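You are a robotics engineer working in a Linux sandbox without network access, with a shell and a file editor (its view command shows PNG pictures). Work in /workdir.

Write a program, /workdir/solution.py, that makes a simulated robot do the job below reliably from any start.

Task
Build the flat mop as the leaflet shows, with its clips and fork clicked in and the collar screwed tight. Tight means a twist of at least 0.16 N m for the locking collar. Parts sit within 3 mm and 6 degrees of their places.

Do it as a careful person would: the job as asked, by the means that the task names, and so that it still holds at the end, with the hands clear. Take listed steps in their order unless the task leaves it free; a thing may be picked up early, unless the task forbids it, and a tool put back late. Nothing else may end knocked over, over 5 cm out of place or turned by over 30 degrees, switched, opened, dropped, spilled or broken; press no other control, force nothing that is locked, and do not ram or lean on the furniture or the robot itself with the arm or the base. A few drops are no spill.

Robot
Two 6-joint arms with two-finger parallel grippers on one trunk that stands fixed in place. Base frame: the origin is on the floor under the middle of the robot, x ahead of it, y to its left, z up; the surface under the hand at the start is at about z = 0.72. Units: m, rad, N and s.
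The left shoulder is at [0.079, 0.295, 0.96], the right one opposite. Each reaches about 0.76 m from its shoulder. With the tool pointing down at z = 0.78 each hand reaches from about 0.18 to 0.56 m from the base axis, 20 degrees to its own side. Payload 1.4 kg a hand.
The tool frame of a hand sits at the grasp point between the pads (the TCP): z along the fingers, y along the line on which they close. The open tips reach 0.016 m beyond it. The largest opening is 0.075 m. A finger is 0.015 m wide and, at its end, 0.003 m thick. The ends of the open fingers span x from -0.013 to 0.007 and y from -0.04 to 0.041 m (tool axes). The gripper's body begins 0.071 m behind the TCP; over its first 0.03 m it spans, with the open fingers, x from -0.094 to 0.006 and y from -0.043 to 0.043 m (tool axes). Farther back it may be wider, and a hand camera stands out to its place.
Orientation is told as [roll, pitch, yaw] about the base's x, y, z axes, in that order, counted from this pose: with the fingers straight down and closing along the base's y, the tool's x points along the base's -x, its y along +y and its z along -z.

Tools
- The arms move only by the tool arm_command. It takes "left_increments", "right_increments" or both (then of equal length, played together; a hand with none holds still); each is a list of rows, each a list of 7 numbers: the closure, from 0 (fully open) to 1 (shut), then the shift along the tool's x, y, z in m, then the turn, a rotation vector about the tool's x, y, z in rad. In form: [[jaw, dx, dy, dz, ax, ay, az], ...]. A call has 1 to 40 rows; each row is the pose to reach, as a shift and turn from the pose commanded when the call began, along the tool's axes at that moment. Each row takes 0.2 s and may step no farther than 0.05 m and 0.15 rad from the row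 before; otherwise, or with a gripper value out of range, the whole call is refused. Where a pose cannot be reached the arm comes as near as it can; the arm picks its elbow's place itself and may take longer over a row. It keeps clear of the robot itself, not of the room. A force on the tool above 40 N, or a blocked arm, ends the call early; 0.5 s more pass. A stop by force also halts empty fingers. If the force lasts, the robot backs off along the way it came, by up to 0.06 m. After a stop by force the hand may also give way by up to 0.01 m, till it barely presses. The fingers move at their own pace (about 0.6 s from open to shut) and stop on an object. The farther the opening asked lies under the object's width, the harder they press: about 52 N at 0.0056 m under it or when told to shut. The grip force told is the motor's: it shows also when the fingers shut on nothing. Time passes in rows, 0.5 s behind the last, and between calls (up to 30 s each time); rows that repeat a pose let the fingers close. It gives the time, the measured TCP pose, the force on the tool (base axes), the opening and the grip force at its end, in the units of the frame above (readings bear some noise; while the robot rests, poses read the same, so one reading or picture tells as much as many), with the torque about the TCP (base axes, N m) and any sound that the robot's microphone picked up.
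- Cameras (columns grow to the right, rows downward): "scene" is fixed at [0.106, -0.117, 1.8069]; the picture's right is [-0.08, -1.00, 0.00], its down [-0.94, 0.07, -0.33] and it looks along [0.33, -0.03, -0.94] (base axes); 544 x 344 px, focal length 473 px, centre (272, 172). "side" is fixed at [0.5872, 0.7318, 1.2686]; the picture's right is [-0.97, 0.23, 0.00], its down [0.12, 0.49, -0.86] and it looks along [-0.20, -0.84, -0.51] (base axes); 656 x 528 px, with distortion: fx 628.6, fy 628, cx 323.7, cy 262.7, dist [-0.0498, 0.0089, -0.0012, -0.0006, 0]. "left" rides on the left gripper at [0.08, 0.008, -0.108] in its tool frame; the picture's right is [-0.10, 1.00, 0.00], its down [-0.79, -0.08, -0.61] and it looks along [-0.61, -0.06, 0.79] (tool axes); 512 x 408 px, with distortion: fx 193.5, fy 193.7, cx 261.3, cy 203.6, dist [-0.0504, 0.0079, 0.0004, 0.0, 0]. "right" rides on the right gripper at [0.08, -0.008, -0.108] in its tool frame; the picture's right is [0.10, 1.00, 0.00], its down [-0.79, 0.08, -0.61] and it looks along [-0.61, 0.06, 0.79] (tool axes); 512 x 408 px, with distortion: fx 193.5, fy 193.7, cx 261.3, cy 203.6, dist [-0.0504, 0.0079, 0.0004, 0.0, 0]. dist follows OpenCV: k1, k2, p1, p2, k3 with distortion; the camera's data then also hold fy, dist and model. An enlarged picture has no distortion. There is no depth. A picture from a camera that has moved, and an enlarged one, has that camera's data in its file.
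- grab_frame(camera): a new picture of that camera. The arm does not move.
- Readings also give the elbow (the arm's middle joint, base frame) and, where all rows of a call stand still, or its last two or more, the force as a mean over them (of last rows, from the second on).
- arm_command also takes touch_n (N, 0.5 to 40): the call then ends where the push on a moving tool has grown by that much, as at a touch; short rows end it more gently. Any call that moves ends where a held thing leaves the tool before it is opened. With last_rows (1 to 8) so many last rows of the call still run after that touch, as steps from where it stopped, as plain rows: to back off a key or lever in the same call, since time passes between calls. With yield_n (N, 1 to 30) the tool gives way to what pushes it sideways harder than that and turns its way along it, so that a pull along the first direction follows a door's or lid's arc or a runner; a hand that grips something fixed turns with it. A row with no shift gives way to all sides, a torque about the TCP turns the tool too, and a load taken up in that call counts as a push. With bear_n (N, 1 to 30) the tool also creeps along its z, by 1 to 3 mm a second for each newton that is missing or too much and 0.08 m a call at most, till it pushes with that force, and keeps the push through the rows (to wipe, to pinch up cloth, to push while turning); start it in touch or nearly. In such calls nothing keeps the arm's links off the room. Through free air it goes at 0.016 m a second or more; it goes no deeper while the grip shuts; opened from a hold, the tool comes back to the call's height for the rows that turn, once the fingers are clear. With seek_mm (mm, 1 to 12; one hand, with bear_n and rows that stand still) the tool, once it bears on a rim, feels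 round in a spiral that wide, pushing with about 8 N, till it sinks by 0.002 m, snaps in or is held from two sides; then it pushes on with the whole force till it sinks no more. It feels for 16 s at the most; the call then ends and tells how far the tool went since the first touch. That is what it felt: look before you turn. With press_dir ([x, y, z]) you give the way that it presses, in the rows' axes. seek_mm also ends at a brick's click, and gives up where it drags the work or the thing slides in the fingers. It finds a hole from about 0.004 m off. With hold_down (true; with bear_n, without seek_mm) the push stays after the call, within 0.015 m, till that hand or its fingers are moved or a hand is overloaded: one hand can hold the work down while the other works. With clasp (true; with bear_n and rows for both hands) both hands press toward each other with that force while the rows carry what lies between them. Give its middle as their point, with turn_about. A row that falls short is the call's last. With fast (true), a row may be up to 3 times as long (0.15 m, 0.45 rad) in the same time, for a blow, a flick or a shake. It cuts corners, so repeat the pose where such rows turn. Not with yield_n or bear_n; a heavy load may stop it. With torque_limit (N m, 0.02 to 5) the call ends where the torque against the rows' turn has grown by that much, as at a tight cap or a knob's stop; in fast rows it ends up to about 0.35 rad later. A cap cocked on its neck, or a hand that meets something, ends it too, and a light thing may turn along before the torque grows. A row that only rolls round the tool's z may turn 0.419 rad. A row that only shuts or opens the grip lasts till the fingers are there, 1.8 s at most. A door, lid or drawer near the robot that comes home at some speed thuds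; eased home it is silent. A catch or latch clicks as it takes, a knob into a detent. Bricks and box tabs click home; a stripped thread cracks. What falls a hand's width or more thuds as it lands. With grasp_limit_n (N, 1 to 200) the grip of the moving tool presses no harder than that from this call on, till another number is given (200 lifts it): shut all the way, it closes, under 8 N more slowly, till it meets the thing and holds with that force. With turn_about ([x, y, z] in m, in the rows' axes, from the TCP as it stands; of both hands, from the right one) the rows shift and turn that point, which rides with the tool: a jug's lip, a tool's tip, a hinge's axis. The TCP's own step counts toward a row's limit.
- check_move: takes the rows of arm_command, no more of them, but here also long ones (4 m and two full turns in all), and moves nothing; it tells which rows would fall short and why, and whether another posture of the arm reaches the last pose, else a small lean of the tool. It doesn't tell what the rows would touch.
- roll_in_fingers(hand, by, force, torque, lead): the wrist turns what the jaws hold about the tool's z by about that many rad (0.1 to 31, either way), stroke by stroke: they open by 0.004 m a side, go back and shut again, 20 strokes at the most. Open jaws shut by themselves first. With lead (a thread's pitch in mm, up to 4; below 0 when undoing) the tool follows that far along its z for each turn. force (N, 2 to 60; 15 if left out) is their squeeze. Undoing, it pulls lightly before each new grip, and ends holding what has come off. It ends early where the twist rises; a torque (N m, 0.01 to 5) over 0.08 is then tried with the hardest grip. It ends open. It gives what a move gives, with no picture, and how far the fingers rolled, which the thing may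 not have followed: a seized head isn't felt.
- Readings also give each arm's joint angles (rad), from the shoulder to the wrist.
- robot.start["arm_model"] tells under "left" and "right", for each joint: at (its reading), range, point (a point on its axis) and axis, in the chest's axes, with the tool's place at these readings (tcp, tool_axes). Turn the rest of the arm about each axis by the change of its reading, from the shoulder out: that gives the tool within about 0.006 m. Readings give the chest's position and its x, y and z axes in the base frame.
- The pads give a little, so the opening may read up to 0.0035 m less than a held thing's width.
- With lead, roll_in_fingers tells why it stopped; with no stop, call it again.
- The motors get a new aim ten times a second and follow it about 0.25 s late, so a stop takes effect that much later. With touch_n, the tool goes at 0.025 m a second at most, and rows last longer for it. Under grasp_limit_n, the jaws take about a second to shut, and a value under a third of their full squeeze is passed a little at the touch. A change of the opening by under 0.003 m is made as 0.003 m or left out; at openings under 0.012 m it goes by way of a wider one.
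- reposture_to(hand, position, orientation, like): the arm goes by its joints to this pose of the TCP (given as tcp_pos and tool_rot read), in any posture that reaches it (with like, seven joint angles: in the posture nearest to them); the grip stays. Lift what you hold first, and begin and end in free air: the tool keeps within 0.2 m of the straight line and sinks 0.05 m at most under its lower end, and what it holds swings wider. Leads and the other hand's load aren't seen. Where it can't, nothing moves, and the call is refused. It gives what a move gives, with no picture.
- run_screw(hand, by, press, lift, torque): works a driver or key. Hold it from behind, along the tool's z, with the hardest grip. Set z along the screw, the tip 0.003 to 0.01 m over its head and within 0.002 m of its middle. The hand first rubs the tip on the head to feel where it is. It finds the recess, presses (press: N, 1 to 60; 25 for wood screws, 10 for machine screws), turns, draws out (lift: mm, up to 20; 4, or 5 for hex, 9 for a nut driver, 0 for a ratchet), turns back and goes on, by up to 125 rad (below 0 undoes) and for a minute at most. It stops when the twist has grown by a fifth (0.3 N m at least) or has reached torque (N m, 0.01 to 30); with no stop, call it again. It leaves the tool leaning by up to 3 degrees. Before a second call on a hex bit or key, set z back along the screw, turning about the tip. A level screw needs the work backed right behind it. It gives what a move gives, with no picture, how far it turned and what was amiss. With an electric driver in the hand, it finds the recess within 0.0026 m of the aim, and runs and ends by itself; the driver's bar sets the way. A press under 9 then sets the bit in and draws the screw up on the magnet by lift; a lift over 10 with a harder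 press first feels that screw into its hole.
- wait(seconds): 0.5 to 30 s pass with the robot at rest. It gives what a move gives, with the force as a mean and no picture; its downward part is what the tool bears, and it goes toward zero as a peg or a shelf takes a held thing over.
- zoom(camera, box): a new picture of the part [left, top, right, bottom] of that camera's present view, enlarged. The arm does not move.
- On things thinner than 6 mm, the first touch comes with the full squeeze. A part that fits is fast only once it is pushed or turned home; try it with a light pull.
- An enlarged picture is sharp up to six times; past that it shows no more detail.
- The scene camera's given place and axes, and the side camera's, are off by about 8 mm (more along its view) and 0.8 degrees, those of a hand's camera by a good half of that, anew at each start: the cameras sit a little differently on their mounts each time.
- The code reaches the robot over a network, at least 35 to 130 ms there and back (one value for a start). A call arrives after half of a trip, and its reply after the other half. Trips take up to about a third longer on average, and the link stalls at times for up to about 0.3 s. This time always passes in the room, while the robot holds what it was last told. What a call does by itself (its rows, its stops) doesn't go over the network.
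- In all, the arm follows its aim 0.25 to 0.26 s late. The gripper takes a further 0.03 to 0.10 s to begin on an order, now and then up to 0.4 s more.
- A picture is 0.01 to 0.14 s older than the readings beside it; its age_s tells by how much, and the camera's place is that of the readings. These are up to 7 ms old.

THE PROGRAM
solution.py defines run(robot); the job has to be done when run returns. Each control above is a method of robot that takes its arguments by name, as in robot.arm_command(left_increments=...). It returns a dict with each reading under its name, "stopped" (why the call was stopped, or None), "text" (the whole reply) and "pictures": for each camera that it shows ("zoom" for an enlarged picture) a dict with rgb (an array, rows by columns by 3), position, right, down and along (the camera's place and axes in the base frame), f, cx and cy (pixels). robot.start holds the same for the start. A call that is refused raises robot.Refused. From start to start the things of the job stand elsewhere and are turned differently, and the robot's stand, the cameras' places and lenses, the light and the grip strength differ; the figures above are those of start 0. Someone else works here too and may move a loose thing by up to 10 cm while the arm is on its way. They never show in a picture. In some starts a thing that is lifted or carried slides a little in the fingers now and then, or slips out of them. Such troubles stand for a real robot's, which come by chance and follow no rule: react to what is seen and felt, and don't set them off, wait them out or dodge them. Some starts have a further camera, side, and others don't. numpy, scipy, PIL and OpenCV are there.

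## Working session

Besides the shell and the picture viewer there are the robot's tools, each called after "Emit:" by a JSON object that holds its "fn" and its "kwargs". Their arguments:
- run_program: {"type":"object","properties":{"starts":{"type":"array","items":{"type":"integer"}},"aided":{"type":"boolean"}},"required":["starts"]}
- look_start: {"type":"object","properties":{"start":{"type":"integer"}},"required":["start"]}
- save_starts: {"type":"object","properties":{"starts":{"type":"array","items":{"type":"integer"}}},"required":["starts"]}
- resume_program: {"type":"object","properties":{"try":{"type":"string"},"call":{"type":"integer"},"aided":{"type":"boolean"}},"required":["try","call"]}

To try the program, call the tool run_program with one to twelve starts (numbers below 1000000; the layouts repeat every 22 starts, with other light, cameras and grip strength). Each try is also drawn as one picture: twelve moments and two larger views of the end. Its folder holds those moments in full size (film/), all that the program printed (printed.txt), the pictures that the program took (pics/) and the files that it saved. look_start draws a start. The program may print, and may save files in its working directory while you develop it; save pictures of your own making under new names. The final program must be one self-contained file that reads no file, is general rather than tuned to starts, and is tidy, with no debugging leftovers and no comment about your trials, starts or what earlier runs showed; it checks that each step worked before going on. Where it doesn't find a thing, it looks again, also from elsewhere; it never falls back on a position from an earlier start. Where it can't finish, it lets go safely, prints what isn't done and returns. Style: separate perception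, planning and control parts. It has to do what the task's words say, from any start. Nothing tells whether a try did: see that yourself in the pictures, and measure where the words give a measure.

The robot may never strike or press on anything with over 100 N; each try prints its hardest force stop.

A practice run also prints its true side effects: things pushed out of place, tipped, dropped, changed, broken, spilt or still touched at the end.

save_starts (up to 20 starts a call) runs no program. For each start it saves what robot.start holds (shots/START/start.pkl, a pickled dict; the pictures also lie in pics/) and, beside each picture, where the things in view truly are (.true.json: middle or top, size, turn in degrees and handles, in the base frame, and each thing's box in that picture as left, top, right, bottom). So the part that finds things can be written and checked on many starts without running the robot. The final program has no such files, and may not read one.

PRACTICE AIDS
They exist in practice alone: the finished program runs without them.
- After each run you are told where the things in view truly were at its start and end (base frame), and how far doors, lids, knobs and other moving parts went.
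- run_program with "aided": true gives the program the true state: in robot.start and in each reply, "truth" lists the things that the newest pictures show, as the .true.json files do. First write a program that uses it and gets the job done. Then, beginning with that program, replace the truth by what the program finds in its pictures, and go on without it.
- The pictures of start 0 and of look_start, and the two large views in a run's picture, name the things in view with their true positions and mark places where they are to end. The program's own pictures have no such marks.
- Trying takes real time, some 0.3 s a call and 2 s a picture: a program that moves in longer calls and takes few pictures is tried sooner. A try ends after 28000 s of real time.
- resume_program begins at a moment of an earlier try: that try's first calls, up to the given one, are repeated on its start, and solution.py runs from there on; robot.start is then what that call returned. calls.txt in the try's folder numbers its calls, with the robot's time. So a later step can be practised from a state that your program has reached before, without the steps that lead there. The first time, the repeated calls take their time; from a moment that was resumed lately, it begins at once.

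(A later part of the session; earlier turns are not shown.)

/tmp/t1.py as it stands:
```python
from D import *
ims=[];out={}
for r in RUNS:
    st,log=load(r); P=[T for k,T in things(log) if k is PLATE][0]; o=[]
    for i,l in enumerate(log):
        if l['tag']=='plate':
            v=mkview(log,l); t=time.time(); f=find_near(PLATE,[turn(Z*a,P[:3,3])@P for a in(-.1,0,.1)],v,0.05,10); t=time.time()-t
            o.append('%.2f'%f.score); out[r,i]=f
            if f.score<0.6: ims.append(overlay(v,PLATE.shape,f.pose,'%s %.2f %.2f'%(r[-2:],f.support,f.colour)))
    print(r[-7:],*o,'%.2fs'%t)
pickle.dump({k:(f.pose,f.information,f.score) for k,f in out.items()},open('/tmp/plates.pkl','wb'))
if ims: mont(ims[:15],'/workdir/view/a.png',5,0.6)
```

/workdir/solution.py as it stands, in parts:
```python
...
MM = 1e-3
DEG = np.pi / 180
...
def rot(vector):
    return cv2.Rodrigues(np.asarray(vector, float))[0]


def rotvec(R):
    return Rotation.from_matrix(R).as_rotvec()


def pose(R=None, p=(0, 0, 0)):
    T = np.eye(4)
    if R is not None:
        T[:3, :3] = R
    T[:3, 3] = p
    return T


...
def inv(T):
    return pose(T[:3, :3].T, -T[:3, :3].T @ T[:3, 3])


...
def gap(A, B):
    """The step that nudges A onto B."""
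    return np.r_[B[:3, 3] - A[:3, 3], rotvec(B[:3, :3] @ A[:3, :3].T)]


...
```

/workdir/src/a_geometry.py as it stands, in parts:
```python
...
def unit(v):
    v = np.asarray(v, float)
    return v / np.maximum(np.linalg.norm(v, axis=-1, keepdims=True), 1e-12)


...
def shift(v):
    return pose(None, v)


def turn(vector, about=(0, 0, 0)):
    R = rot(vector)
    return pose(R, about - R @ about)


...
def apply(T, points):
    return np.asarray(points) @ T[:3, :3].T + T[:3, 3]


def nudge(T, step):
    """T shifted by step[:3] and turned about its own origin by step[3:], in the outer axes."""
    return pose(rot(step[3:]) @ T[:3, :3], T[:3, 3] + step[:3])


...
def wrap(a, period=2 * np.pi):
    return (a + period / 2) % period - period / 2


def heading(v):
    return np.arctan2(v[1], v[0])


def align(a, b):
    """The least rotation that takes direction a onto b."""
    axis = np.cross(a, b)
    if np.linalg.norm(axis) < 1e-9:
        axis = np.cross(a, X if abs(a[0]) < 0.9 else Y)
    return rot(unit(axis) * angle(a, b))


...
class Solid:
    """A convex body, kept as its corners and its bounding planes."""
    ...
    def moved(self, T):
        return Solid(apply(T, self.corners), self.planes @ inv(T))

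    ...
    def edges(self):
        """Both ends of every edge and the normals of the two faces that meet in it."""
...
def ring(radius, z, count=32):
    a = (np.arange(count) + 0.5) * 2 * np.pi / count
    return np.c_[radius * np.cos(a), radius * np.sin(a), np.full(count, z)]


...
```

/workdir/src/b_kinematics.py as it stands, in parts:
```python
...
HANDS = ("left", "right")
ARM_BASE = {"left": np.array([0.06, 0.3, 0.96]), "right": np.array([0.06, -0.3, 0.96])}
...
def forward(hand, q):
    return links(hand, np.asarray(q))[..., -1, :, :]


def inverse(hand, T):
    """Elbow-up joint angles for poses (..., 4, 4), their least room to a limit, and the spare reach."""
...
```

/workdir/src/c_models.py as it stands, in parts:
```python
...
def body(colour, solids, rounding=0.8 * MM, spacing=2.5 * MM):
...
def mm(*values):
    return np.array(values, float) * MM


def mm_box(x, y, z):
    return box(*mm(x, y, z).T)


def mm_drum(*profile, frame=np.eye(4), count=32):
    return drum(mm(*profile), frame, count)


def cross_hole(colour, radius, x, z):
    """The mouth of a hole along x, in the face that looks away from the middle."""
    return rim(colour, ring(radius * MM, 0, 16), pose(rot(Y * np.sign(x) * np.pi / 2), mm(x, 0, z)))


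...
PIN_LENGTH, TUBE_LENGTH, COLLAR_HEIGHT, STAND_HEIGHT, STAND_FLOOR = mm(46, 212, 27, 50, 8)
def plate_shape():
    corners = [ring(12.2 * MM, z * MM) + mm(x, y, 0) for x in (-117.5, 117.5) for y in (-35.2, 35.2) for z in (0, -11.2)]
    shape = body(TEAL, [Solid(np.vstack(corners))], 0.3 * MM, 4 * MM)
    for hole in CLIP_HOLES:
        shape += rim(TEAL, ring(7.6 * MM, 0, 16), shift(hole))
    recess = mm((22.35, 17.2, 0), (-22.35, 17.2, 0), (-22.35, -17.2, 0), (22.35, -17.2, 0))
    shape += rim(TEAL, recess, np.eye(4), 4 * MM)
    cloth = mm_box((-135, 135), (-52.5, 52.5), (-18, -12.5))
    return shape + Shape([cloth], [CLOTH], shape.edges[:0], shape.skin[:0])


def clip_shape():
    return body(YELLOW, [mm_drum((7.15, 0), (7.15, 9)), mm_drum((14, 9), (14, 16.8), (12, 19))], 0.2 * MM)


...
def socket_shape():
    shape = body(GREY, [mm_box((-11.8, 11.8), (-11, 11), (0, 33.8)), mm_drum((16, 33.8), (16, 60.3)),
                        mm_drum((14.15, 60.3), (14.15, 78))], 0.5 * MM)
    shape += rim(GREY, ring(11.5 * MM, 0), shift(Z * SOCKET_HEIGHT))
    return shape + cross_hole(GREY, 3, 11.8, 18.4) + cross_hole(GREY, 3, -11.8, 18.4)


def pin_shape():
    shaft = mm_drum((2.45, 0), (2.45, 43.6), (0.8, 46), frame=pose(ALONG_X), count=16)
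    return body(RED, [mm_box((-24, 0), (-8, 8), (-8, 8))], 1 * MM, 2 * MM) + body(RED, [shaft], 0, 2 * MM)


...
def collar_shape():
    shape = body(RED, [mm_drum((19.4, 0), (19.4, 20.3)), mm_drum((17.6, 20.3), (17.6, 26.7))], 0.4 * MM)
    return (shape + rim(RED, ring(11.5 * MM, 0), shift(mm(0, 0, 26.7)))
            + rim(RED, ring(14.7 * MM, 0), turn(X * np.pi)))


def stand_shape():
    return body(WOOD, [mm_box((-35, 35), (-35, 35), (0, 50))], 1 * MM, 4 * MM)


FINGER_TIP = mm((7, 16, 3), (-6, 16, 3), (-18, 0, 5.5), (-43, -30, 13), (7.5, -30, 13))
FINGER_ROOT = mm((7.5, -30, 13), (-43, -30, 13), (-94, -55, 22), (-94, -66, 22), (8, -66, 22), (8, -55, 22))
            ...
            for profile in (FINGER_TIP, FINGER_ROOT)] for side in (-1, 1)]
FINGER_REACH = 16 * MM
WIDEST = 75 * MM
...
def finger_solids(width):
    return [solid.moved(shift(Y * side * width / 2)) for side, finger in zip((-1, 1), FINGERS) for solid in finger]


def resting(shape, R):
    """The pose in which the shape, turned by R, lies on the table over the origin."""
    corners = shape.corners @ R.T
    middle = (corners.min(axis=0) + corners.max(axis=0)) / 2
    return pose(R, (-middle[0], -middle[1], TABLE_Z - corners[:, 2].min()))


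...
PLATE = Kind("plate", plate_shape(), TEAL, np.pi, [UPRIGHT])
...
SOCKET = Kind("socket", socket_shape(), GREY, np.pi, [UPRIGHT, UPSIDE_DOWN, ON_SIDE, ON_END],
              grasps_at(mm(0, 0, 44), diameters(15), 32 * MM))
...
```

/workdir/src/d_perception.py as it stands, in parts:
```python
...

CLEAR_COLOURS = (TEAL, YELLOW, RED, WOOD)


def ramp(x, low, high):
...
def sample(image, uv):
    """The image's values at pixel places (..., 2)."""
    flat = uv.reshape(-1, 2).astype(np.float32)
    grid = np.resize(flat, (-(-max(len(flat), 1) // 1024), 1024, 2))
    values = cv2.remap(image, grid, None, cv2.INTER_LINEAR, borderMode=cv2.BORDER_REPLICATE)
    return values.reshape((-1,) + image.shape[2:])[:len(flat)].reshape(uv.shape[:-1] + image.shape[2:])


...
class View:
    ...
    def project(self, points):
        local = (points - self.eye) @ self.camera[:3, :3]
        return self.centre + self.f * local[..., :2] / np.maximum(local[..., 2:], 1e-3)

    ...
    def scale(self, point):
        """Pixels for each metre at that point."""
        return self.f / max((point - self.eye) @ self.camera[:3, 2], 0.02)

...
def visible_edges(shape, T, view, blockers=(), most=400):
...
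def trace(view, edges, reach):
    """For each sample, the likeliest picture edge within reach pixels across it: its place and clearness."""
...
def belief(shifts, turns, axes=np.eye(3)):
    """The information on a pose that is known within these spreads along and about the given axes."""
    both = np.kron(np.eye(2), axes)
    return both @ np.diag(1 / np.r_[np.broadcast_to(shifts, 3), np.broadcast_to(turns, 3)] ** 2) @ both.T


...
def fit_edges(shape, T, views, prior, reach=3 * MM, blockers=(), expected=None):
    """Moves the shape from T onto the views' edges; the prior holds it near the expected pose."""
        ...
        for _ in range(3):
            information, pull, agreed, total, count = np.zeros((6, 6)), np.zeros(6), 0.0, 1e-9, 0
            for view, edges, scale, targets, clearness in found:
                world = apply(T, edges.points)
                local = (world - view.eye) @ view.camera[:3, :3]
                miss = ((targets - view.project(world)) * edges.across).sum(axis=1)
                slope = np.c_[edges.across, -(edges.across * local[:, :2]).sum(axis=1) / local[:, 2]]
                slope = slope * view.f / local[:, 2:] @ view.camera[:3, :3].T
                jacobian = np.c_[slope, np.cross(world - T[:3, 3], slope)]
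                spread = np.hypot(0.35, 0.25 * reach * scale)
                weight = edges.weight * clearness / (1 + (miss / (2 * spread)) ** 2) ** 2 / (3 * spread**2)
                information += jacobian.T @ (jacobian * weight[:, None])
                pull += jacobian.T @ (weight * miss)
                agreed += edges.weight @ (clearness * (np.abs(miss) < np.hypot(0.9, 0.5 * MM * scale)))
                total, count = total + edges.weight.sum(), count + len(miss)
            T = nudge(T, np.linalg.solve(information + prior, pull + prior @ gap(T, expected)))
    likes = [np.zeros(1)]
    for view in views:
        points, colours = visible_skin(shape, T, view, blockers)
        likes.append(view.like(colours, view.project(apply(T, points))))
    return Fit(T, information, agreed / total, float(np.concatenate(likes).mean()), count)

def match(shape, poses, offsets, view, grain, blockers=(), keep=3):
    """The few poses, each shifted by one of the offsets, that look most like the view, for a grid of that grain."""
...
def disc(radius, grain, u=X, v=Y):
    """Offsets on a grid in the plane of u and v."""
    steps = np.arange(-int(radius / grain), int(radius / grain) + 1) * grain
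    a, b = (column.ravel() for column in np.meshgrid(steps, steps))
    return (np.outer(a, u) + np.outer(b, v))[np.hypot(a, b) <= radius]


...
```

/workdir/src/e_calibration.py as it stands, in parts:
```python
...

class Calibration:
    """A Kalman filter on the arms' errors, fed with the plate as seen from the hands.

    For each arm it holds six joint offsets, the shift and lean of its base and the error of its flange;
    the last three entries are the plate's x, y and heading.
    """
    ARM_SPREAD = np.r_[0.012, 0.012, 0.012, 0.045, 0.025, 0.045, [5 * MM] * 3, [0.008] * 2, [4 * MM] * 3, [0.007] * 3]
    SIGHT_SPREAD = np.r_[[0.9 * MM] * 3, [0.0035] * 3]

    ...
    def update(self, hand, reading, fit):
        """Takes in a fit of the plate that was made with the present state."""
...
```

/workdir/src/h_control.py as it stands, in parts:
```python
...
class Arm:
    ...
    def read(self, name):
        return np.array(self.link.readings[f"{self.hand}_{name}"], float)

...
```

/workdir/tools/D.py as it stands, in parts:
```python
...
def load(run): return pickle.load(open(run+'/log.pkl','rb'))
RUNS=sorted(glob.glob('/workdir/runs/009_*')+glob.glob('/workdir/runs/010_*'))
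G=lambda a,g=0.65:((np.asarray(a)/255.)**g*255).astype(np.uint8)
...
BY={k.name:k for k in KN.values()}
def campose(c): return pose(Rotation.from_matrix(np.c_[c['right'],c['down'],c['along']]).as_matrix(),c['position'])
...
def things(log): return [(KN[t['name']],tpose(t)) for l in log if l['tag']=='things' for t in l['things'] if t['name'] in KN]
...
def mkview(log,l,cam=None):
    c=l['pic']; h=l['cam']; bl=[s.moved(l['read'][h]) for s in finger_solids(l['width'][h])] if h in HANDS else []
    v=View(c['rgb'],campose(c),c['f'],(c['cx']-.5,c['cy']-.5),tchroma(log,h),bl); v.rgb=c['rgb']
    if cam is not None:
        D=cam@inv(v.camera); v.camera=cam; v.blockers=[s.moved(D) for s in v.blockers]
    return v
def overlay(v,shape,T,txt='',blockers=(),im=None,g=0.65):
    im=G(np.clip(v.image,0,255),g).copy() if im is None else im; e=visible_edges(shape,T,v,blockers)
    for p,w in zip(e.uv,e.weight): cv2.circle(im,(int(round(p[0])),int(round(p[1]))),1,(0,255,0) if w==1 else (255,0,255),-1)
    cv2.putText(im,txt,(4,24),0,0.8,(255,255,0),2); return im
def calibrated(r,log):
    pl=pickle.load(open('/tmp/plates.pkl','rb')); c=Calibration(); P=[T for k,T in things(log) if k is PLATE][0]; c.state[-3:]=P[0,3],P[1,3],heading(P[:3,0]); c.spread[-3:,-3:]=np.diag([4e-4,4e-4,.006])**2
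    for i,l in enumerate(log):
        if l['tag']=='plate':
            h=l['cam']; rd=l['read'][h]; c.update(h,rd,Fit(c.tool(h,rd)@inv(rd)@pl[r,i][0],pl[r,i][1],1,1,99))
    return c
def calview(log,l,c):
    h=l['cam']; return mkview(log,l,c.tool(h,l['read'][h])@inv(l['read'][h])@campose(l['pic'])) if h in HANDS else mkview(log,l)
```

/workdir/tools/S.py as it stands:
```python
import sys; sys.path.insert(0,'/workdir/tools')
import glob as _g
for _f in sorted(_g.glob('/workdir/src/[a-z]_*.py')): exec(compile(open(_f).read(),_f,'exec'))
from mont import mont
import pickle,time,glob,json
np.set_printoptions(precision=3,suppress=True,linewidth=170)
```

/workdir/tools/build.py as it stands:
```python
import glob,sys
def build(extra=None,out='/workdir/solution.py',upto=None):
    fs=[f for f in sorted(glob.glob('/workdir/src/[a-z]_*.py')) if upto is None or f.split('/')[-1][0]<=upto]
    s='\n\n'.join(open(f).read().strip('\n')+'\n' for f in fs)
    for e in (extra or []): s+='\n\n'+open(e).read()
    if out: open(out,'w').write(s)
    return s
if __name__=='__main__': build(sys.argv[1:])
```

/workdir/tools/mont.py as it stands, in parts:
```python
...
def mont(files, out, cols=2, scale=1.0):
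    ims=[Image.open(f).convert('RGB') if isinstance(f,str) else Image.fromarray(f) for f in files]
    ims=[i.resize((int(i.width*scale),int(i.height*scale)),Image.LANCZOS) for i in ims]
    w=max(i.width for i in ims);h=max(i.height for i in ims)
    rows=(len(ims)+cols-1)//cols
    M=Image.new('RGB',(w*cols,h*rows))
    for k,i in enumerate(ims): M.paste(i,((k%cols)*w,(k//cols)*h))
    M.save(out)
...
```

View /workdir/view/a.png

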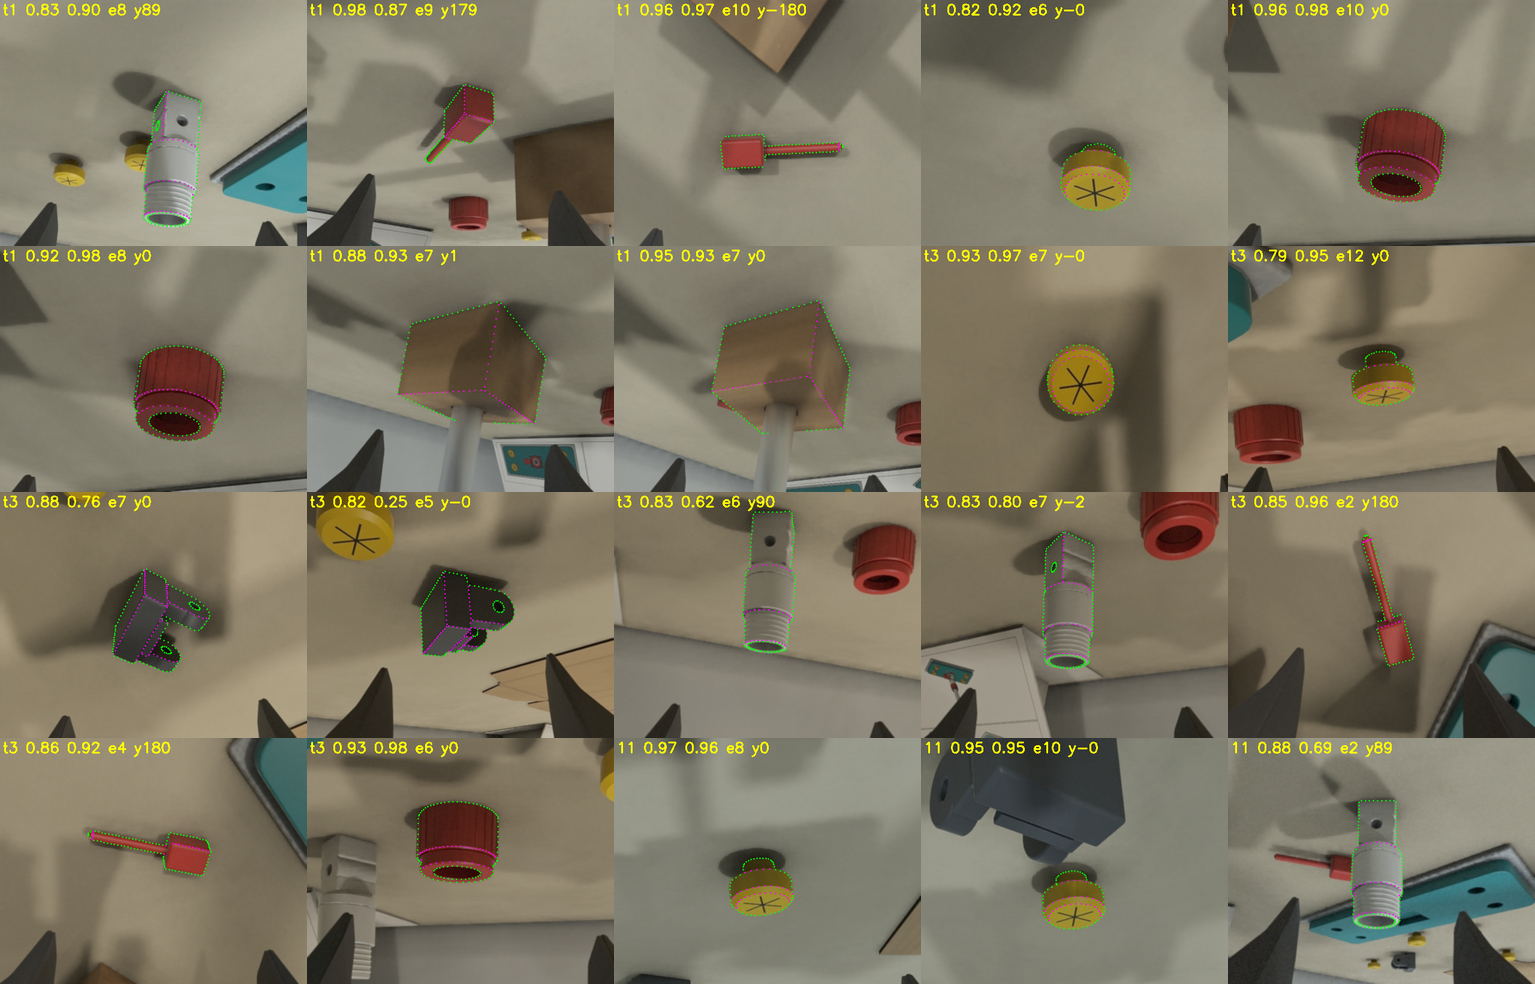

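```bash
cd /workdir; cat > tools/dims.py <<'E'
from D import *
fits=pickle.load(open('/tmp/fits.pkl','rb')); fits.update({k:v[0] for k,v in pickle.load(open('/tmp/plates.pkl','rb')).items()})
def near(v,c,t=0.9): return np.abs(v/MM-c)<t
def rad(p): return np.hypot(p[:,0],p[:,1])
def R_(c,t=.9,f=None): return lambda p: unit(p*[1,1,0])*(near(rad(p),c,t)&(f(p) if f else True))[:,None]
def A_(ax,c,t=.9,f=None,sym=True): return lambda p: np.outer((np.sign(p[:,ax]) if sym and ax<2 else 1)*(near(np.abs(p[:,ax]) if sym else p[:,ax],c,t)&(f(p) if f else True)),np.eye(3)[ax])
zf=lambda a,b: (lambda p:(p[:,2]>a*MM)&(p[:,2]<b*MM))
PAR=dict(clip=dict(rs=R_(7.1),R=R_(14),rt=R_(12),z0=A_(2,0,.5),z1=A_(2,9,.5),z2=A_(2,16.8,.5)),
 collar=dict(R=R_(19.5),rt=R_(17.6,.7),ri=R_(11.5),z0=A_(2,0,.5),z1=A_(2,20.3,.6)),
 pin=dict(back=A_(0,-24,sym=False),y=A_(1,8),z=lambda p:np.outer(np.sign(p[:,2])*near(abs(p[:,2]),8),Z),r=lambda p:unit(p*[0,1,1])*((p[:,0]>0.3*MM)&(p[:,0]<44*MM))[:,None],tip=lambda p:np.outer(p[:,0]>43.4*MM,X)),
 socket=dict(a=A_(0,11.8,.6,zf(-1,33.5)),b=A_(1,11,.6,zf(-1,33.5)),R=R_(16,.6,zf(33.5,61)),rt=R_(14.2,.6,zf(60,79)),ri=R_(11.5,.6,zf(77,79)),z1=A_(2,33.8,.7),z2=A_(2,60.3,.7),z3=A_(2,78,.7),
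   hz=lambda p:np.outer(np.hypot(p[:,1],p[:,2]-.0184)<.004,Z),hr=lambda p:unit((p-[0,0,.0184])*[0,1,1])*(np.hypot(p[:,1],p[:,2]-.0184)<.004)[:,None]),
 fork=dict(a=A_(0,21.5,.9,zf(-1,14.4)),b=A_(1,16.4,.9,zf(-1,14.4)),h=A_(2,14.3,.8),xo=A_(0,21.6,.9,zf(14.5,50)),xi=A_(0,12.5,.9,zf(19.6,50)),ew=A_(1,10.9,.9,zf(14.5,32.8)),wy=A_(1,16.6,.8,zf(14.5,20)),wz=A_(2,19.5,.8,lambda p:abs(p[:,1])>.013),
   er=lambda p:unit((p-[0,0,.0329])*[0,1,1])*((np.hypot(p[:,1],p[:,2]-.0329)>.009)&(p[:,2]>.0329))[:,None],hz=lambda p:np.outer(np.hypot(p[:,1],p[:,2]-.0328)<.005,Z),hr=lambda p:unit((p-[0,0,.0328])*[0,1,1])*(np.hypot(p[:,1],p[:,2]-.0328)<.005)[:,None]),
 stand=dict(a=A_(0,35,1.2),b=A_(1,35,1.2),z0=A_(2,0,1.2)),
 plate=dict(L=lambda p:np.outer(np.sign(p[:,0])*(abs(p[:,0])>.117),X),W=lambda p:np.outer(np.sign(p[:,1])*(abs(p[:,1])>.035),Y),zb=A_(2,-11.2,sym=False),ra=A_(0,22.35,.1,lambda p:abs(p[:,1])<.02),rb=A_(1,17.2,.1,lambda p:abs(p[:,0])<.03),
   hr=lambda p:unit((p-np.sign(p)*[.095,.023,0])*[1,1,0])*(np.linalg.norm(abs(p)-[.095,.023,0],axis=1)<.009)[:,None],hy=lambda p:np.outer(np.sign(p[:,1])*(np.linalg.norm(abs(p)-[.095,.023,0],axis=1)<.009),Y)))
data={}
for r in RUNS:
    st,log=load(r); c=calibrated(r,log); th=things(log)
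    for i,l in enumerate(log):
        if (r,i) in fits and l['tag'] in sys.argv[1:]:
            v=calview(log,l,c); T=fits[r,i]; k=BY[l['tag']]
            if k is PLATE: T=v.camera@inv(campose(l['pic']))@T
            t=min([TT for kk,TT in th if kk is k],key=lambda TT:np.linalg.norm(TT[:3,3]-T[:3,3]))
            if k is SOCKET and abs(wrap(heading(T[:3,0])-heading(t[:3,0]),np.pi))>.5: T=T@turn(Z*np.pi/2)
            data.setdefault(l['tag'],[]).append((v,T,t,[s.moved(TT) for kk,TT in th if TT is not t for s in kk.shape.solids]))
for name,D_ in data.items():
    k=BY[name]; P=PAR[name]; n=len(P)+1; H=np.eye(n)/(1*MM)**2; g=np.zeros(n); dz=[]
    for v,T,t,bl in D_:
        E=T.copy(); E[:3,:3]=align(T[:3,:3]@(k.rests[0][2,:3]),Z)@T[:3,:3]; E[2,3]=k.rests[0][2,3]
        pr=belief((.02,.02,1.2*MM),(.4*DEG,.4*DEG,.3)); T=fit_edges(k.shape,T,[v],pr,1.2*MM,bl,E).pose; dz.append(T[2,3]-E[2,3])
        e=visible_edges(k.shape,T,v,bl,2000); sc=v.scale(T[:3,3]); tg,cl=trace(v,e,1.0*MM*sc); w=apply(T,e.points); lo=(w-v.eye)@v.camera[:3,:3]
        miss=((tg-e.uv)*e.across).sum(1); sl=np.c_[e.across,-(e.across*lo[:,:2]).sum(1)/lo[:,2]]*v.f/lo[:,2:]@v.camera[:3,:3].T
        ratio=np.log((sample(v.image,tg-3*e.across).mean(1)+3)/(sample(v.image,tg+3*e.across).mean(1)+3))
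        J=np.c_[sl,np.cross(w-T[:3,3],sl),np.array([(sl*(f(e.points)@T[:3,:3].T)).sum(1) for f in P.values()]).T,ratio*1000]
        W=e.weight*cl/(1+(miss/1.2)**2)**2/.5; A=J.T@(J*W[:,None]); b=J.T@(W*miss); A[:6,:6]+=pr; b[:6]+=pr@gap(T,E)
        K=A[6:,:6]@np.linalg.inv(A[:6,:6]); H+=A[6:,6:]-K@A[:6,6:]; g+=b[6:]-K@b[:6]
    x=np.linalg.solve(H,g)/MM; sd=np.sqrt(np.diag(np.linalg.inv(H)))/MM
    print(name,'dz %.2f sd %.2f'%(np.median(dz)/MM,np.std(dz)/MM),' '.join('%s %.2f(%.2f)'%t for t in zip(list(P)+['beta'],x,sd)))
E
tools/py tools/dims.py plate clip collar pin socket fork stand
```

```text
plate dz -0.02 sd 0.48 L 0.06(0.02) W -0.06(0.01) zb -0.27(0.03) ra 0.22(0.02) rb 0.34(0.02) hr 0.34(0.02) hy 0.00(0.01) beta 0.19(0.01)
clip dz -0.36 sd 0.77 rs -0.06(0.03) R 0.03(0.02) rt 0.05(0.02) z0 0.44(0.05) z1 0.14(0.03) z2 0.08(0.03) beta 0.18(0.09)
fork dz -0.32 sd 0.93 a -0.10(0.03) b -0.02(0.03) h 0.12(0.04) xo -0.01(0.03) xi -0.01(0.03) ew 0.01(0.03) wy 0.05(0.04) wz 0.21(0.05) er 0.06(0.05) hz 0.02(0.05) hr -0.03(0.02) beta 0.08(0.03)
socket dz 0.05 sd 1.14 a -0.05(0.03) b 0.11(0.03) R -0.03(0.03) rt -0.05(0.03) ri 0.01(0.03) z1 -0.41(0.11) z2 -0.03(0.12) z3 0.04(0.13) hz -0.17(0.07) hr 0.19(0.04) beta 0.23(0.04)
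pin dz -1.69 sd 1.26 back 0.35(0.06) y -0.19(0.02) z -0.24(0.03) r -0.02(0.01) tip 0.05(0.09) beta 0.05(0.05)
collar dz 2.24 sd 1.00 R 0.30(0.04) rt 0.38(0.03) ri 0.22(0.03) z0 -0.25(0.06) z1 -0.14(0.04) beta -0.04(0.05)
stand dz 0.84 sd 0.74 a 0.26(0.10) b 0.19(0.10) z0 -0.53(0.15) beta 0.09(0.06)
```

```bash
cd /workdir; python - <<'E'
s=open('src/c_models.py').read()
s=s.replace("(0, -11.2)]","(0, -11.5)]").replace("ring(7.6 * MM, 0, 16)","ring(7.9 * MM, 0, 16)")
s=s.replace("recess = mm((22.35, 17.2, 0), (-22.35, 17.2, 0), (-22.35, -17.2, 0), (22.35, -17.2, 0))","recess = mm((22.5, 17.5, 0), (-22.5, 17.5, 0), (-22.5, -17.5, 0), (22.5, -17.5, 0))")
s=s.replace("mm_drum((7.15, 0), (7.15, 9))","mm_drum((7.1, 0.4), (7.1, 9))")
s=s.replace("[mm_box((-24, 0), (-8, 8), (-8, 8))], 1 * MM","[mm_box((-23.8, 0), (-7.9, 7.9), (-7.9, 7.9))], 1.5 * MM")
s=s.replace("mm_drum((19.4, 0), (19.4, 20.3)), mm_drum((17.6, 20.3), (17.6, 26.7))","mm_drum((19.7, 0), (19.7, 20.4)), mm_drum((18, 20.4), (18, 27))").replace("ring(11.5 * MM, 0), shift(mm(0, 0, 26.7))","ring(11.7 * MM, 0), shift(Z * COLLAR_HEIGHT)")
s=s.replace("(0, 33.8)), mm_drum((16, 33.8)","(0, 33.4)), mm_drum((16, 33.4)").replace("cross_hole(GREY, 3, 11.8, 18.4) + cross_hole(GREY, 3, -11.8, 18.4)","cross_hole(GREY, 3.2, 11.8, 18.2) + cross_hole(GREY, 3.2, -11.8, 18.2)")
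s=s.replace("(0, 50))], 1 * MM","(0, 50))], 0.3 * MM")
open('src/c_models.py','w').write(s)
s=open('src/d_perception.py').read()
s=s.replace('''                jacobian = np.c_[slope, np.cross(world - T[:3, 3], slope)]
''','''                jacobian = np.c_[slope, np.cross(world - T[:3, 3], slope)]
                swelling = edges.outline * scale
''').replace('''                information += jacobian.T @ (jacobian * weight[:, None])
                pull += jacobian.T @ (weight * miss)
''','''                coupling = jacobian.T @ (weight * swelling)
                firmness = weight @ swelling**2 + 1 / OUTLINE_DOUBT**2
                information += jacobian.T @ (jacobian * weight[:, None]) - np.outer(coupling, coupling) / firmness
                pull += jacobian.T @ (weight * miss) - coupling * (weight @ (swelling * miss)) / firmness
''').replace("CLEAR_COLOURS = (TEAL, YELLOW, RED, WOOD)\n","CLEAR_COLOURS = (TEAL, YELLOW, RED, WOOD)\nOUTLINE_DOUBT = 0.07 * MM\n")
open('src/d_perception.py','w').write(s)
E
sed -i 's/R=R_(19.5),rt=R_(17.6,.7)/R=R_(19.7),rt=R_(18,.7)/; s/22.35,.1/22.5,.1/; s/17.2,.1/17.5,.1/' tools/dims.py
tools/py /tmp/t1.py >/dev/null; tools/py tools/dims.py plate clip collar pin socket fork stand
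cat > /tmp/t4.py <<'E'
from D import *
ims=[]
FS=lambda w: body(DARK,finger_solids(w),0)
for r in RUNS[:3]:
    st,log=load(r); L=[l for l in log if l['tag']=='fingers']
    for l in L[:3]:
        v=mkview(log,l); v.blockers=[]; ims.append(overlay(v,FS(l['width'][l['cam']]),l['read'][l['cam']],'%.1f'%(l['width'][l['cam']]*1000),g=0.45))
mont(ims[:6],'/workdir/view/a.png',3,1)
E
tools/py /tmp/t4.py
```

```text
plate dz -0.05 sd 0.40 L 0.06(0.02) W -0.05(0.01) zb -0.05(0.03) ra 0.10(0.02) rb 0.12(0.02) hr 0.14(0.01) hy 0.01(0.01) beta 0.20(0.01)
clip dz -0.07 sd 0.65 rs -0.08(0.03) R 0.07(0.02) rt 0.09(0.02) z0 0.22(0.04) z1 0.09(0.03) z2 0.06(0.03) beta 0.23(0.08)
fork dz -0.42 sd 0.91 a -0.10(0.03) b -0.01(0.03) h 0.13(0.04) xo -0.01(0.03) xi -0.01(0.03) ew 0.01(0.03) wy 0.06(0.04) wz 0.21(0.05) er 0.06(0.05) hz 0.02(0.05) hr -0.03(0.02) beta 0.08(0.03)
socket dz -0.03 sd 1.15 a -0.06(0.03) b 0.15(0.04) R -0.00(0.03) rt -0.03(0.03) ri 0.04(0.03) z1 -0.40(0.11) z2 -0.12(0.12) z3 -0.07(0.13) hz -0.28(0.07) hr 0.19(0.04) beta 0.25(0.04)
pin dz 0.24 sd 0.90 back 0.05(0.05) y -0.03(0.02) z -0.05(0.03) r -0.01(0.01) tip 0.31(0.08) beta 0.09(0.05)
collar dz 0.32 sd 0.71 R 0.01(0.04) rt 0.05(0.03) ri 0.03(0.03) z0 0.20(0.06) z1 -0.04(0.04) beta -0.04(0.05)
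stand dz 0.50 sd 0.70 a 0.11(0.10) b 0.05(0.10) z0 -0.19(0.15) beta 0.12(0.06)
```

View /workdir/view/a.png

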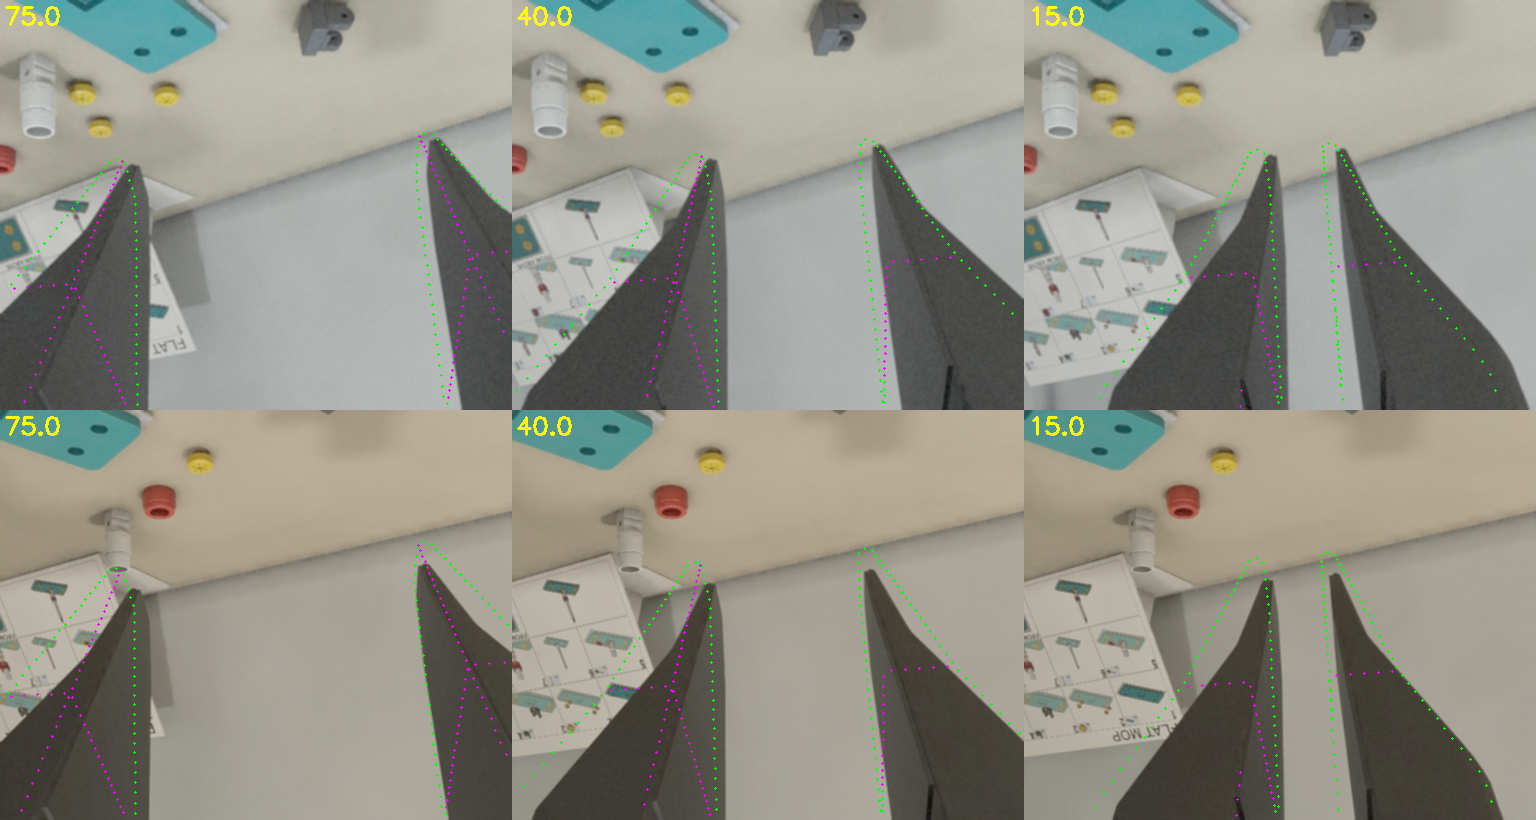

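```bash
cd /workdir; cat > /tmp/t5.py <<'E'
from D import *
from scipy.optimize import least_squares
def tipshape(p,w):
    xa,xb,t0,xc,xd,t1=p; ZB=-3
    s=body(DARK,[Solid(mm(*[(x,sd*(w*500+y),z) for x,z,t in((xa,16,t0),(xb,16,t0*.6),(xc,ZB,t1),(xd,ZB,t1*.6)) for y in(0,t)])) for sd in(-1,1)],0,1.2*MM)
    s.edges=s.edges[s.edges[:,2]>(ZB+.5)*MM]; return s
D_=[]
for r in RUNS:
    st,log=load(r)
    for h in HANDS:
        L=[l for l in log if l['tag']=='fingers' and l['cam']==h][:3]; vs=[]
        for l in L:
            v=mkview(log,l); v.blockers=[]; v.camera=inv(l['read'][h])@v.camera; vs.append((v,l['width'][h]))
        D_.append(vs)
p=np.array([5,-5,2.3,7,-20,6.]); pr=belief(3*MM,.4*DEG)
def mount(vs,p):
    v,w=vs[0]; sh=tipshape(p,w); c=v.camera
    off=np.vstack([disc(9*MM,1.5*MM,c[:3,0],c[:3,1])+d*MM*c[:3,2] for d in(-6,-3,0,3,6)])
    T=match(sh,[np.eye(4)],off,v,2*MM)[0]; return fit_edges(sh,T,[v],pr,2.5*MM,(),np.eye(4))
Ts=[mount(vs,p).pose for vs in D_]
for it in range(5):
    H=np.eye(6)/9; g=np.zeros(6)
    for n,vs in enumerate(D_):
        A=np.zeros((12,12)); b=np.zeros(12); T=Ts[n]
        for v,w in vs:
            e=visible_edges(tipshape(p,w),T,v); sc=v.scale(Z*.01); tg,cl=trace(v,e,(1.6 if it<2 else .9)*MM*sc); W_=apply(T,e.points); lo=(W_-v.eye)@v.camera[:3,:3]
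            miss=((tg-e.uv)*e.across).sum(1); sl=np.c_[e.across,-(e.across*lo[:,:2]).sum(1)/lo[:,2]]*v.f/lo[:,2:]@v.camera[:3,:3].T
            q=e.points/MM; a=(q[:,2]+3)/19; xn=a*p[0]+(1-a)*p[3]; xf=a*p[1]+(1-a)*p[4]; nr=(q[:,0]-xf)/(xn-xf); th=(a*p[2]+(1-a)*p[5]); ou=(abs(q[:,1])-w*500)/th*np.sign(q[:,1])
            J=np.c_[sl,np.cross(W_,sl),np.c_[sl[:,0]*a*nr,sl[:,0]*a*(1-nr),sl[:,1]*a*ou,sl[:,0]*(1-a)*nr,sl[:,0]*(1-a)*(1-nr),sl[:,1]*(1-a)*ou]*MM]
            W=e.outline*cl/(1+(miss/2)**2)**2/2; A+=J.T@(J*W[:,None]); b+=J.T@(W*miss)
        A[:6,:6]+=pr; b[:6]+=pr@gap(T,np.eye(4)); K=A[6:,:6]@np.linalg.inv(A[:6,:6]); H+=A[6:,6:]-K@A[:6,6:]; g+=b[6:]-K@b[:6]; vs.append((A,b)); 
    d=np.linalg.solve(H,g); p=p+d
    for n,vs in enumerate(D_):
        A,b=vs.pop(); Ts[n]=nudge(Ts[n],np.linalg.solve(A[:6,:6],b[:6]-A[:6,6:]@d))
    E=np.array([gap(np.eye(4),T) for T in Ts])*1000; print(p,E.mean(0).round(1),E.std(0).round(1))
F=[mount(vs,p) for vs in D_]; print(np.array([f.support for f in F]).round(2)); print(np.abs(np.array([gap(f.pose,T) for f,T in zip(F,Ts)])*1000).max(0))
mont([overlay(v,tipshape(p,w),Ts[n],g=.45)[100:300] for n in(0,3,5) for v,w in D_[n]],'/workdir/view/a.png',3,1)
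E
tools/py /tmp/t5.py
```

```text
[  5.596  -5.037   2.812   6.215 -21.454   6.183] [-0.1  1.  -1.5 -0.   0.1  2.2] [4.3 2.8 4.2 5.4 3.9 5.9]
[  5.726  -5.233   2.845   5.822 -21.528   6.257] [-0.   1.  -1.6  0.6  0.1  2.2] [4.3 2.8 4.3 4.7 2.3 6.5]
[  5.778  -5.308   2.83    5.727 -21.494   6.283] [-0.   1.  -1.7  0.9  0.1  2.3] [4.4 2.8 4.4 4.6 1.9 6.9]
[  5.799  -5.319   2.82    5.703 -21.501   6.291] [-0.   1.  -1.7  1.   0.   2.3] [4.4 2.8 4.5 4.9 1.8 7.1]
[  5.802  -5.323   2.816   5.695 -21.499   6.293] [-0.   1.  -1.7  0.9  0.   2.3] [4.4 2.8 4.5 5.  1.8 7.1]
[0.97 0.74 0.99 1.   0.98 0.99 0.99 0.99 0.99 0.99 0.99 0.99 0.98 0.98 0.64 0.99 0.96 0.93 0.47 0.99]
[ 5.828  0.511  0.501  9.19   3.556 15.63 ]
```

View /workdir/view/a.png

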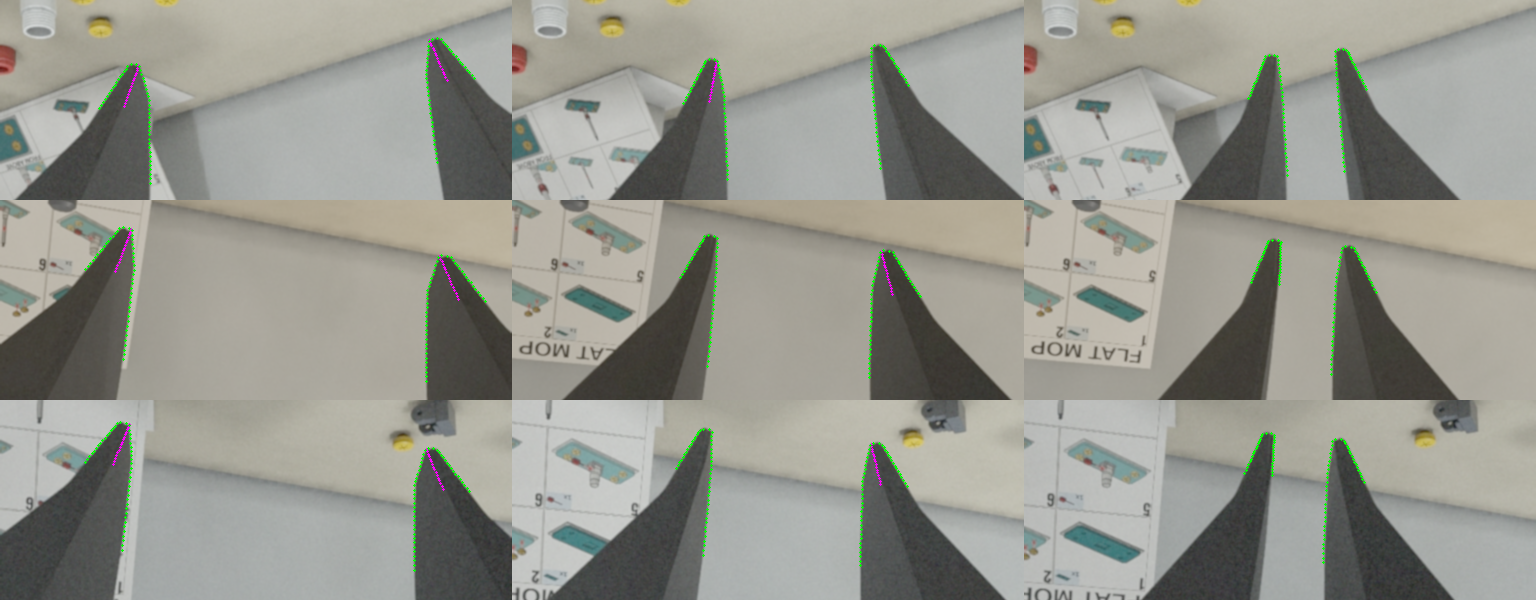

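```bash
cd /workdir; python - <<'E'
s=open('src/c_models.py').read()
i=s.index('FINGER_TIP = '); j=s.index('FINGER_REACH')
s=s[:i]+'''FINGER_TIP = mm((5.8, 16, 2.8), (-5.3, 16, 1.7), (-21.5, -3, 3.8), (5.7, -3, 6.3))
FINGER_MIDDLE = mm((5.7, -3, 6.3), (-21.5, -3, 3.8), (-43, -30, 15), (6, -30, 17))
FINGER_ROOT = mm((6, -30, 17), (-43, -30, 15), (-94, -55, 22), (-94, -66, 22), (7, -66, 22), (7, -55, 22))
FINGERS = [[Solid([(x, side * y, z) for x, z, thickness in profile for y in (0, thickness)])
            for profile in (FINGER_TIP, FINGER_MIDDLE, FINGER_ROOT)] for side in (-1, 1)]
'''+s[j:]
s=s.replace('''def resting(''','''def fingertips_shape(width):
    shape = body(DARK, finger_solids(width)[::3], 0, 1.2 * MM)
    shape.edges = shape.edges[shape.edges[:, 2] > FINGER_TIP[:, 1].min() + 0.5 * MM]
    return shape


def resting(''')
open('src/c_models.py','w').write(s)
s=open('src/e_calibration.py').read()
s=s.replace('''class Calibration:''','''def fit_fingertips(view, width):
    """Where the open fingers are in a view whose camera is given in the tool's frame."""
    shape, (right, down, along) = fingertips_shape(width), view.camera[:3, :3].T
    offsets = np.vstack([disc(15 * MM, 1.5 * MM, right, down) + depth * along for depth in mm(*range(-18, 19, 3))])
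    fits = [fit_edges(shape, T, [view], belief(6 * MM, 0.4 * DEG), 2.5 * MM, expected=np.eye(4))
            for T in match(shape, [np.eye(4)], offsets, view, 2 * MM)]
    return max(fits, key=lambda fit: fit.support)


class Calibration:''')
open('src/e_calibration.py','w').write(s)
E
cat > /tmp/t6.py <<'E'
from D import *
from scipy.optimize import least_squares
pl=pickle.load(open('/tmp/plates.pkl','rb')); M={}; sup=[]
for r in RUNS:
    st,log=load(r)
    for h in HANDS:
        l=[l for l in log if l['tag']=='fingers' and l['cam']==h][0]; v=mkview(log,l); v.blockers=[]; v.camera=inv(l['read'][h])@v.camera
        f=fit_fingertips(v,l['width'][h]); M[r,h]=inv(f.pose); sup.append(f.support)
print(np.round(sup,2)); pickle.dump(M,open('/tmp/mounts.pkl','wb'))
def model(h,read,x):
    q=inverse(h,read)[0]; T=forward(h,q+x[:6]); return shift(x[6:9])@turn(np.r_[x[9:11],0],ARM_BASE[h])@T@nudge(np.eye(4),x[11:17])
for name,fl,bs in (('free',.004,.006),('tight',.0015,.006),('tight,base',.0015,.002)):
  S=np.r_[.015,.015,.015,.045,.025,.045,[bs]*3,[.008]*2,[fl]*3,[.007]*3]; R=[];XS=[];LOO=[]
  for r in RUNS:
    st,log=load(r); P=[T for k,T in things(log) if k is PLATE][0]
    for h in HANDS:
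        obs=[(l['read'][h],M[r,h]@inv(l['read'][h])@pl[r,i][0]) for i,l in enumerate(log) if l['tag']=='plate' and l['cam']==h]
        if not obs: continue
        def res(x,obs):
            PP=nudge(P,np.r_[x[17:19]*.0004,0,0,0,x[19]*.006])
            return np.concatenate([x]+[gap(model(h,a,x[:17]*S)@b,PP)/np.r_[[.001]*3,[.003]*3] for a,b in obs])
        x=least_squares(res,np.zeros(20),args=(obs,)).x; XS.append(x[:17]*S); R+=list(res(x,obs)[20:].reshape(-1,6))
        for k in range(len(obs)):
            x=least_squares(res,x,args=(obs[:k]+obs[k+1:],),max_nfev=3).x; LOO.append(res(x,obs[k:k+1])[20:])
  print(name,'rms',np.sqrt((np.array(R)**2).mean(0)),'loo',np.sqrt((np.array(LOO)**2).mean(0))); XS=np.array(XS)*1000; print(XS.mean(0).round(1)); print(XS.std(0).round(1))
E
tools/py /tmp/t6.py
```

```text
[0.97 1.   0.72 1.   0.98 0.99 0.99 0.98 0.99 0.99 0.99 1.   0.98 0.98 0.95 0.99 0.96 0.93 0.99 0.99]
free rms [0.654 0.564 0.442 0.589 0.721 0.64 ] loo [1.437 1.299 0.886 1.16  1.351 0.934]
[-2.4  4.5  5.3 -6.3 -7.7  8.  -0.8 -1.1  1.2  1.7 -6.1  0.1  0.2 -0.7 -0.2  1.5  0.2]
[ 6.7  5.3  4.8 33.8 19.2 41.1  6.6  2.2  1.5  5.   4.8  1.6  1.   2.2  4.2  4.7  1. ]
tight rms [0.725 0.604 0.474 0.598 0.725 0.648] loo [1.392 1.18  0.9   1.148 1.338 0.942]
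[-2.4  4.3  5.8 -6.5 -7.9  8.2 -0.7 -1.2  1.7  1.4 -6.   0.2  0.2 -0.3 -0.3  1.5  0. ]
[ 6.8  5.1  4.5 33.8 19.6 41.1  6.6  2.3  1.5  5.   4.8  1.2  0.5  1.   4.   4.8  1.1]
tight,base rms [0.777 0.655 0.664 0.619 0.764 0.643] loo [1.477 1.31  1.161 1.154 1.371 0.928]
[-5.6  4.   4.1 -4.  -7.5  6.2 -0.4 -0.3  0.7  1.5 -6.6  0.1  0.1 -0.5 -1.2  1.8  0. ]
[ 9.   8.1  7.3 33.6 19.8 41.1  3.7  1.7  0.6  5.2  4.7  1.2  0.7  1.2  4.5  4.8  1.2]
```

```bash
cd /workdir
sed -i 's/    ARM_SPREAD = .*/    ARM_SPREAD = np.r_[0.009, 0.009, 0.009, 0.04, 0.025, 0.045, mm(6, 3, 3), 0.008, 0.008, mm(1.5, 1, 1.5), [0.005] * 3]/' src/e_calibration.py
cat > /tmp/t7.py <<'E'
from D import *
ims=[]
sheet=body(CLOTH,[Solid(mm(*[(x+d,y,z) for x,z in((0,2),(134,265)) for y in(-210,210) for d in(0,1)]))],0,8*MM)
for r,(x,y,a) in zip(('009_start3','010_start9','010_start18'),((.74,-.42,0),(.66,-.55,0),(.69,-.24,0))):
    st,log=load('/workdir/runs/'+r); l=log[0]; v=mkview(log,l)
    T=match(sheet,[pose(rot(Z*a),(x,y,.72)) for a in np.arange(-.2,.2,.03)],disc(.06,.005),v,.005)[0]
    f=fit_edges(sheet,T,[v],belief((.05,.05,.005),(.01,.03,.3)),.012); T=f.pose; print(f.support,T[:3,3],rotvec(T[:3,:3]))
    s,yy=np.meshgrid(np.arange(320,-20,-1.),np.arange(240,-240,-1.),indexing='ij'); P=np.stack([s*134/297,yy,s*265/297],-1)*MM
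    im=G(sample(v.image,v.project(apply(T,P)))).copy()
    im[20::50,::4]=(255,0,255); im[::4,40::50]=(255,0,255); ims.append(im)
mont(ims,'/workdir/view/a.png',3,1)
E
tools/py /tmp/t7.py
```

```text
0.9162493697222703 [ 0.755 -0.435  0.723] [-0.017  0.017  0.034]
0.8965092209300165 [ 0.677 -0.537  0.726] [-0.008  0.013 -0.058]
0.8675778709631529 [ 0.701 -0.243  0.739] [-0.016  0.022 -0.059]
```

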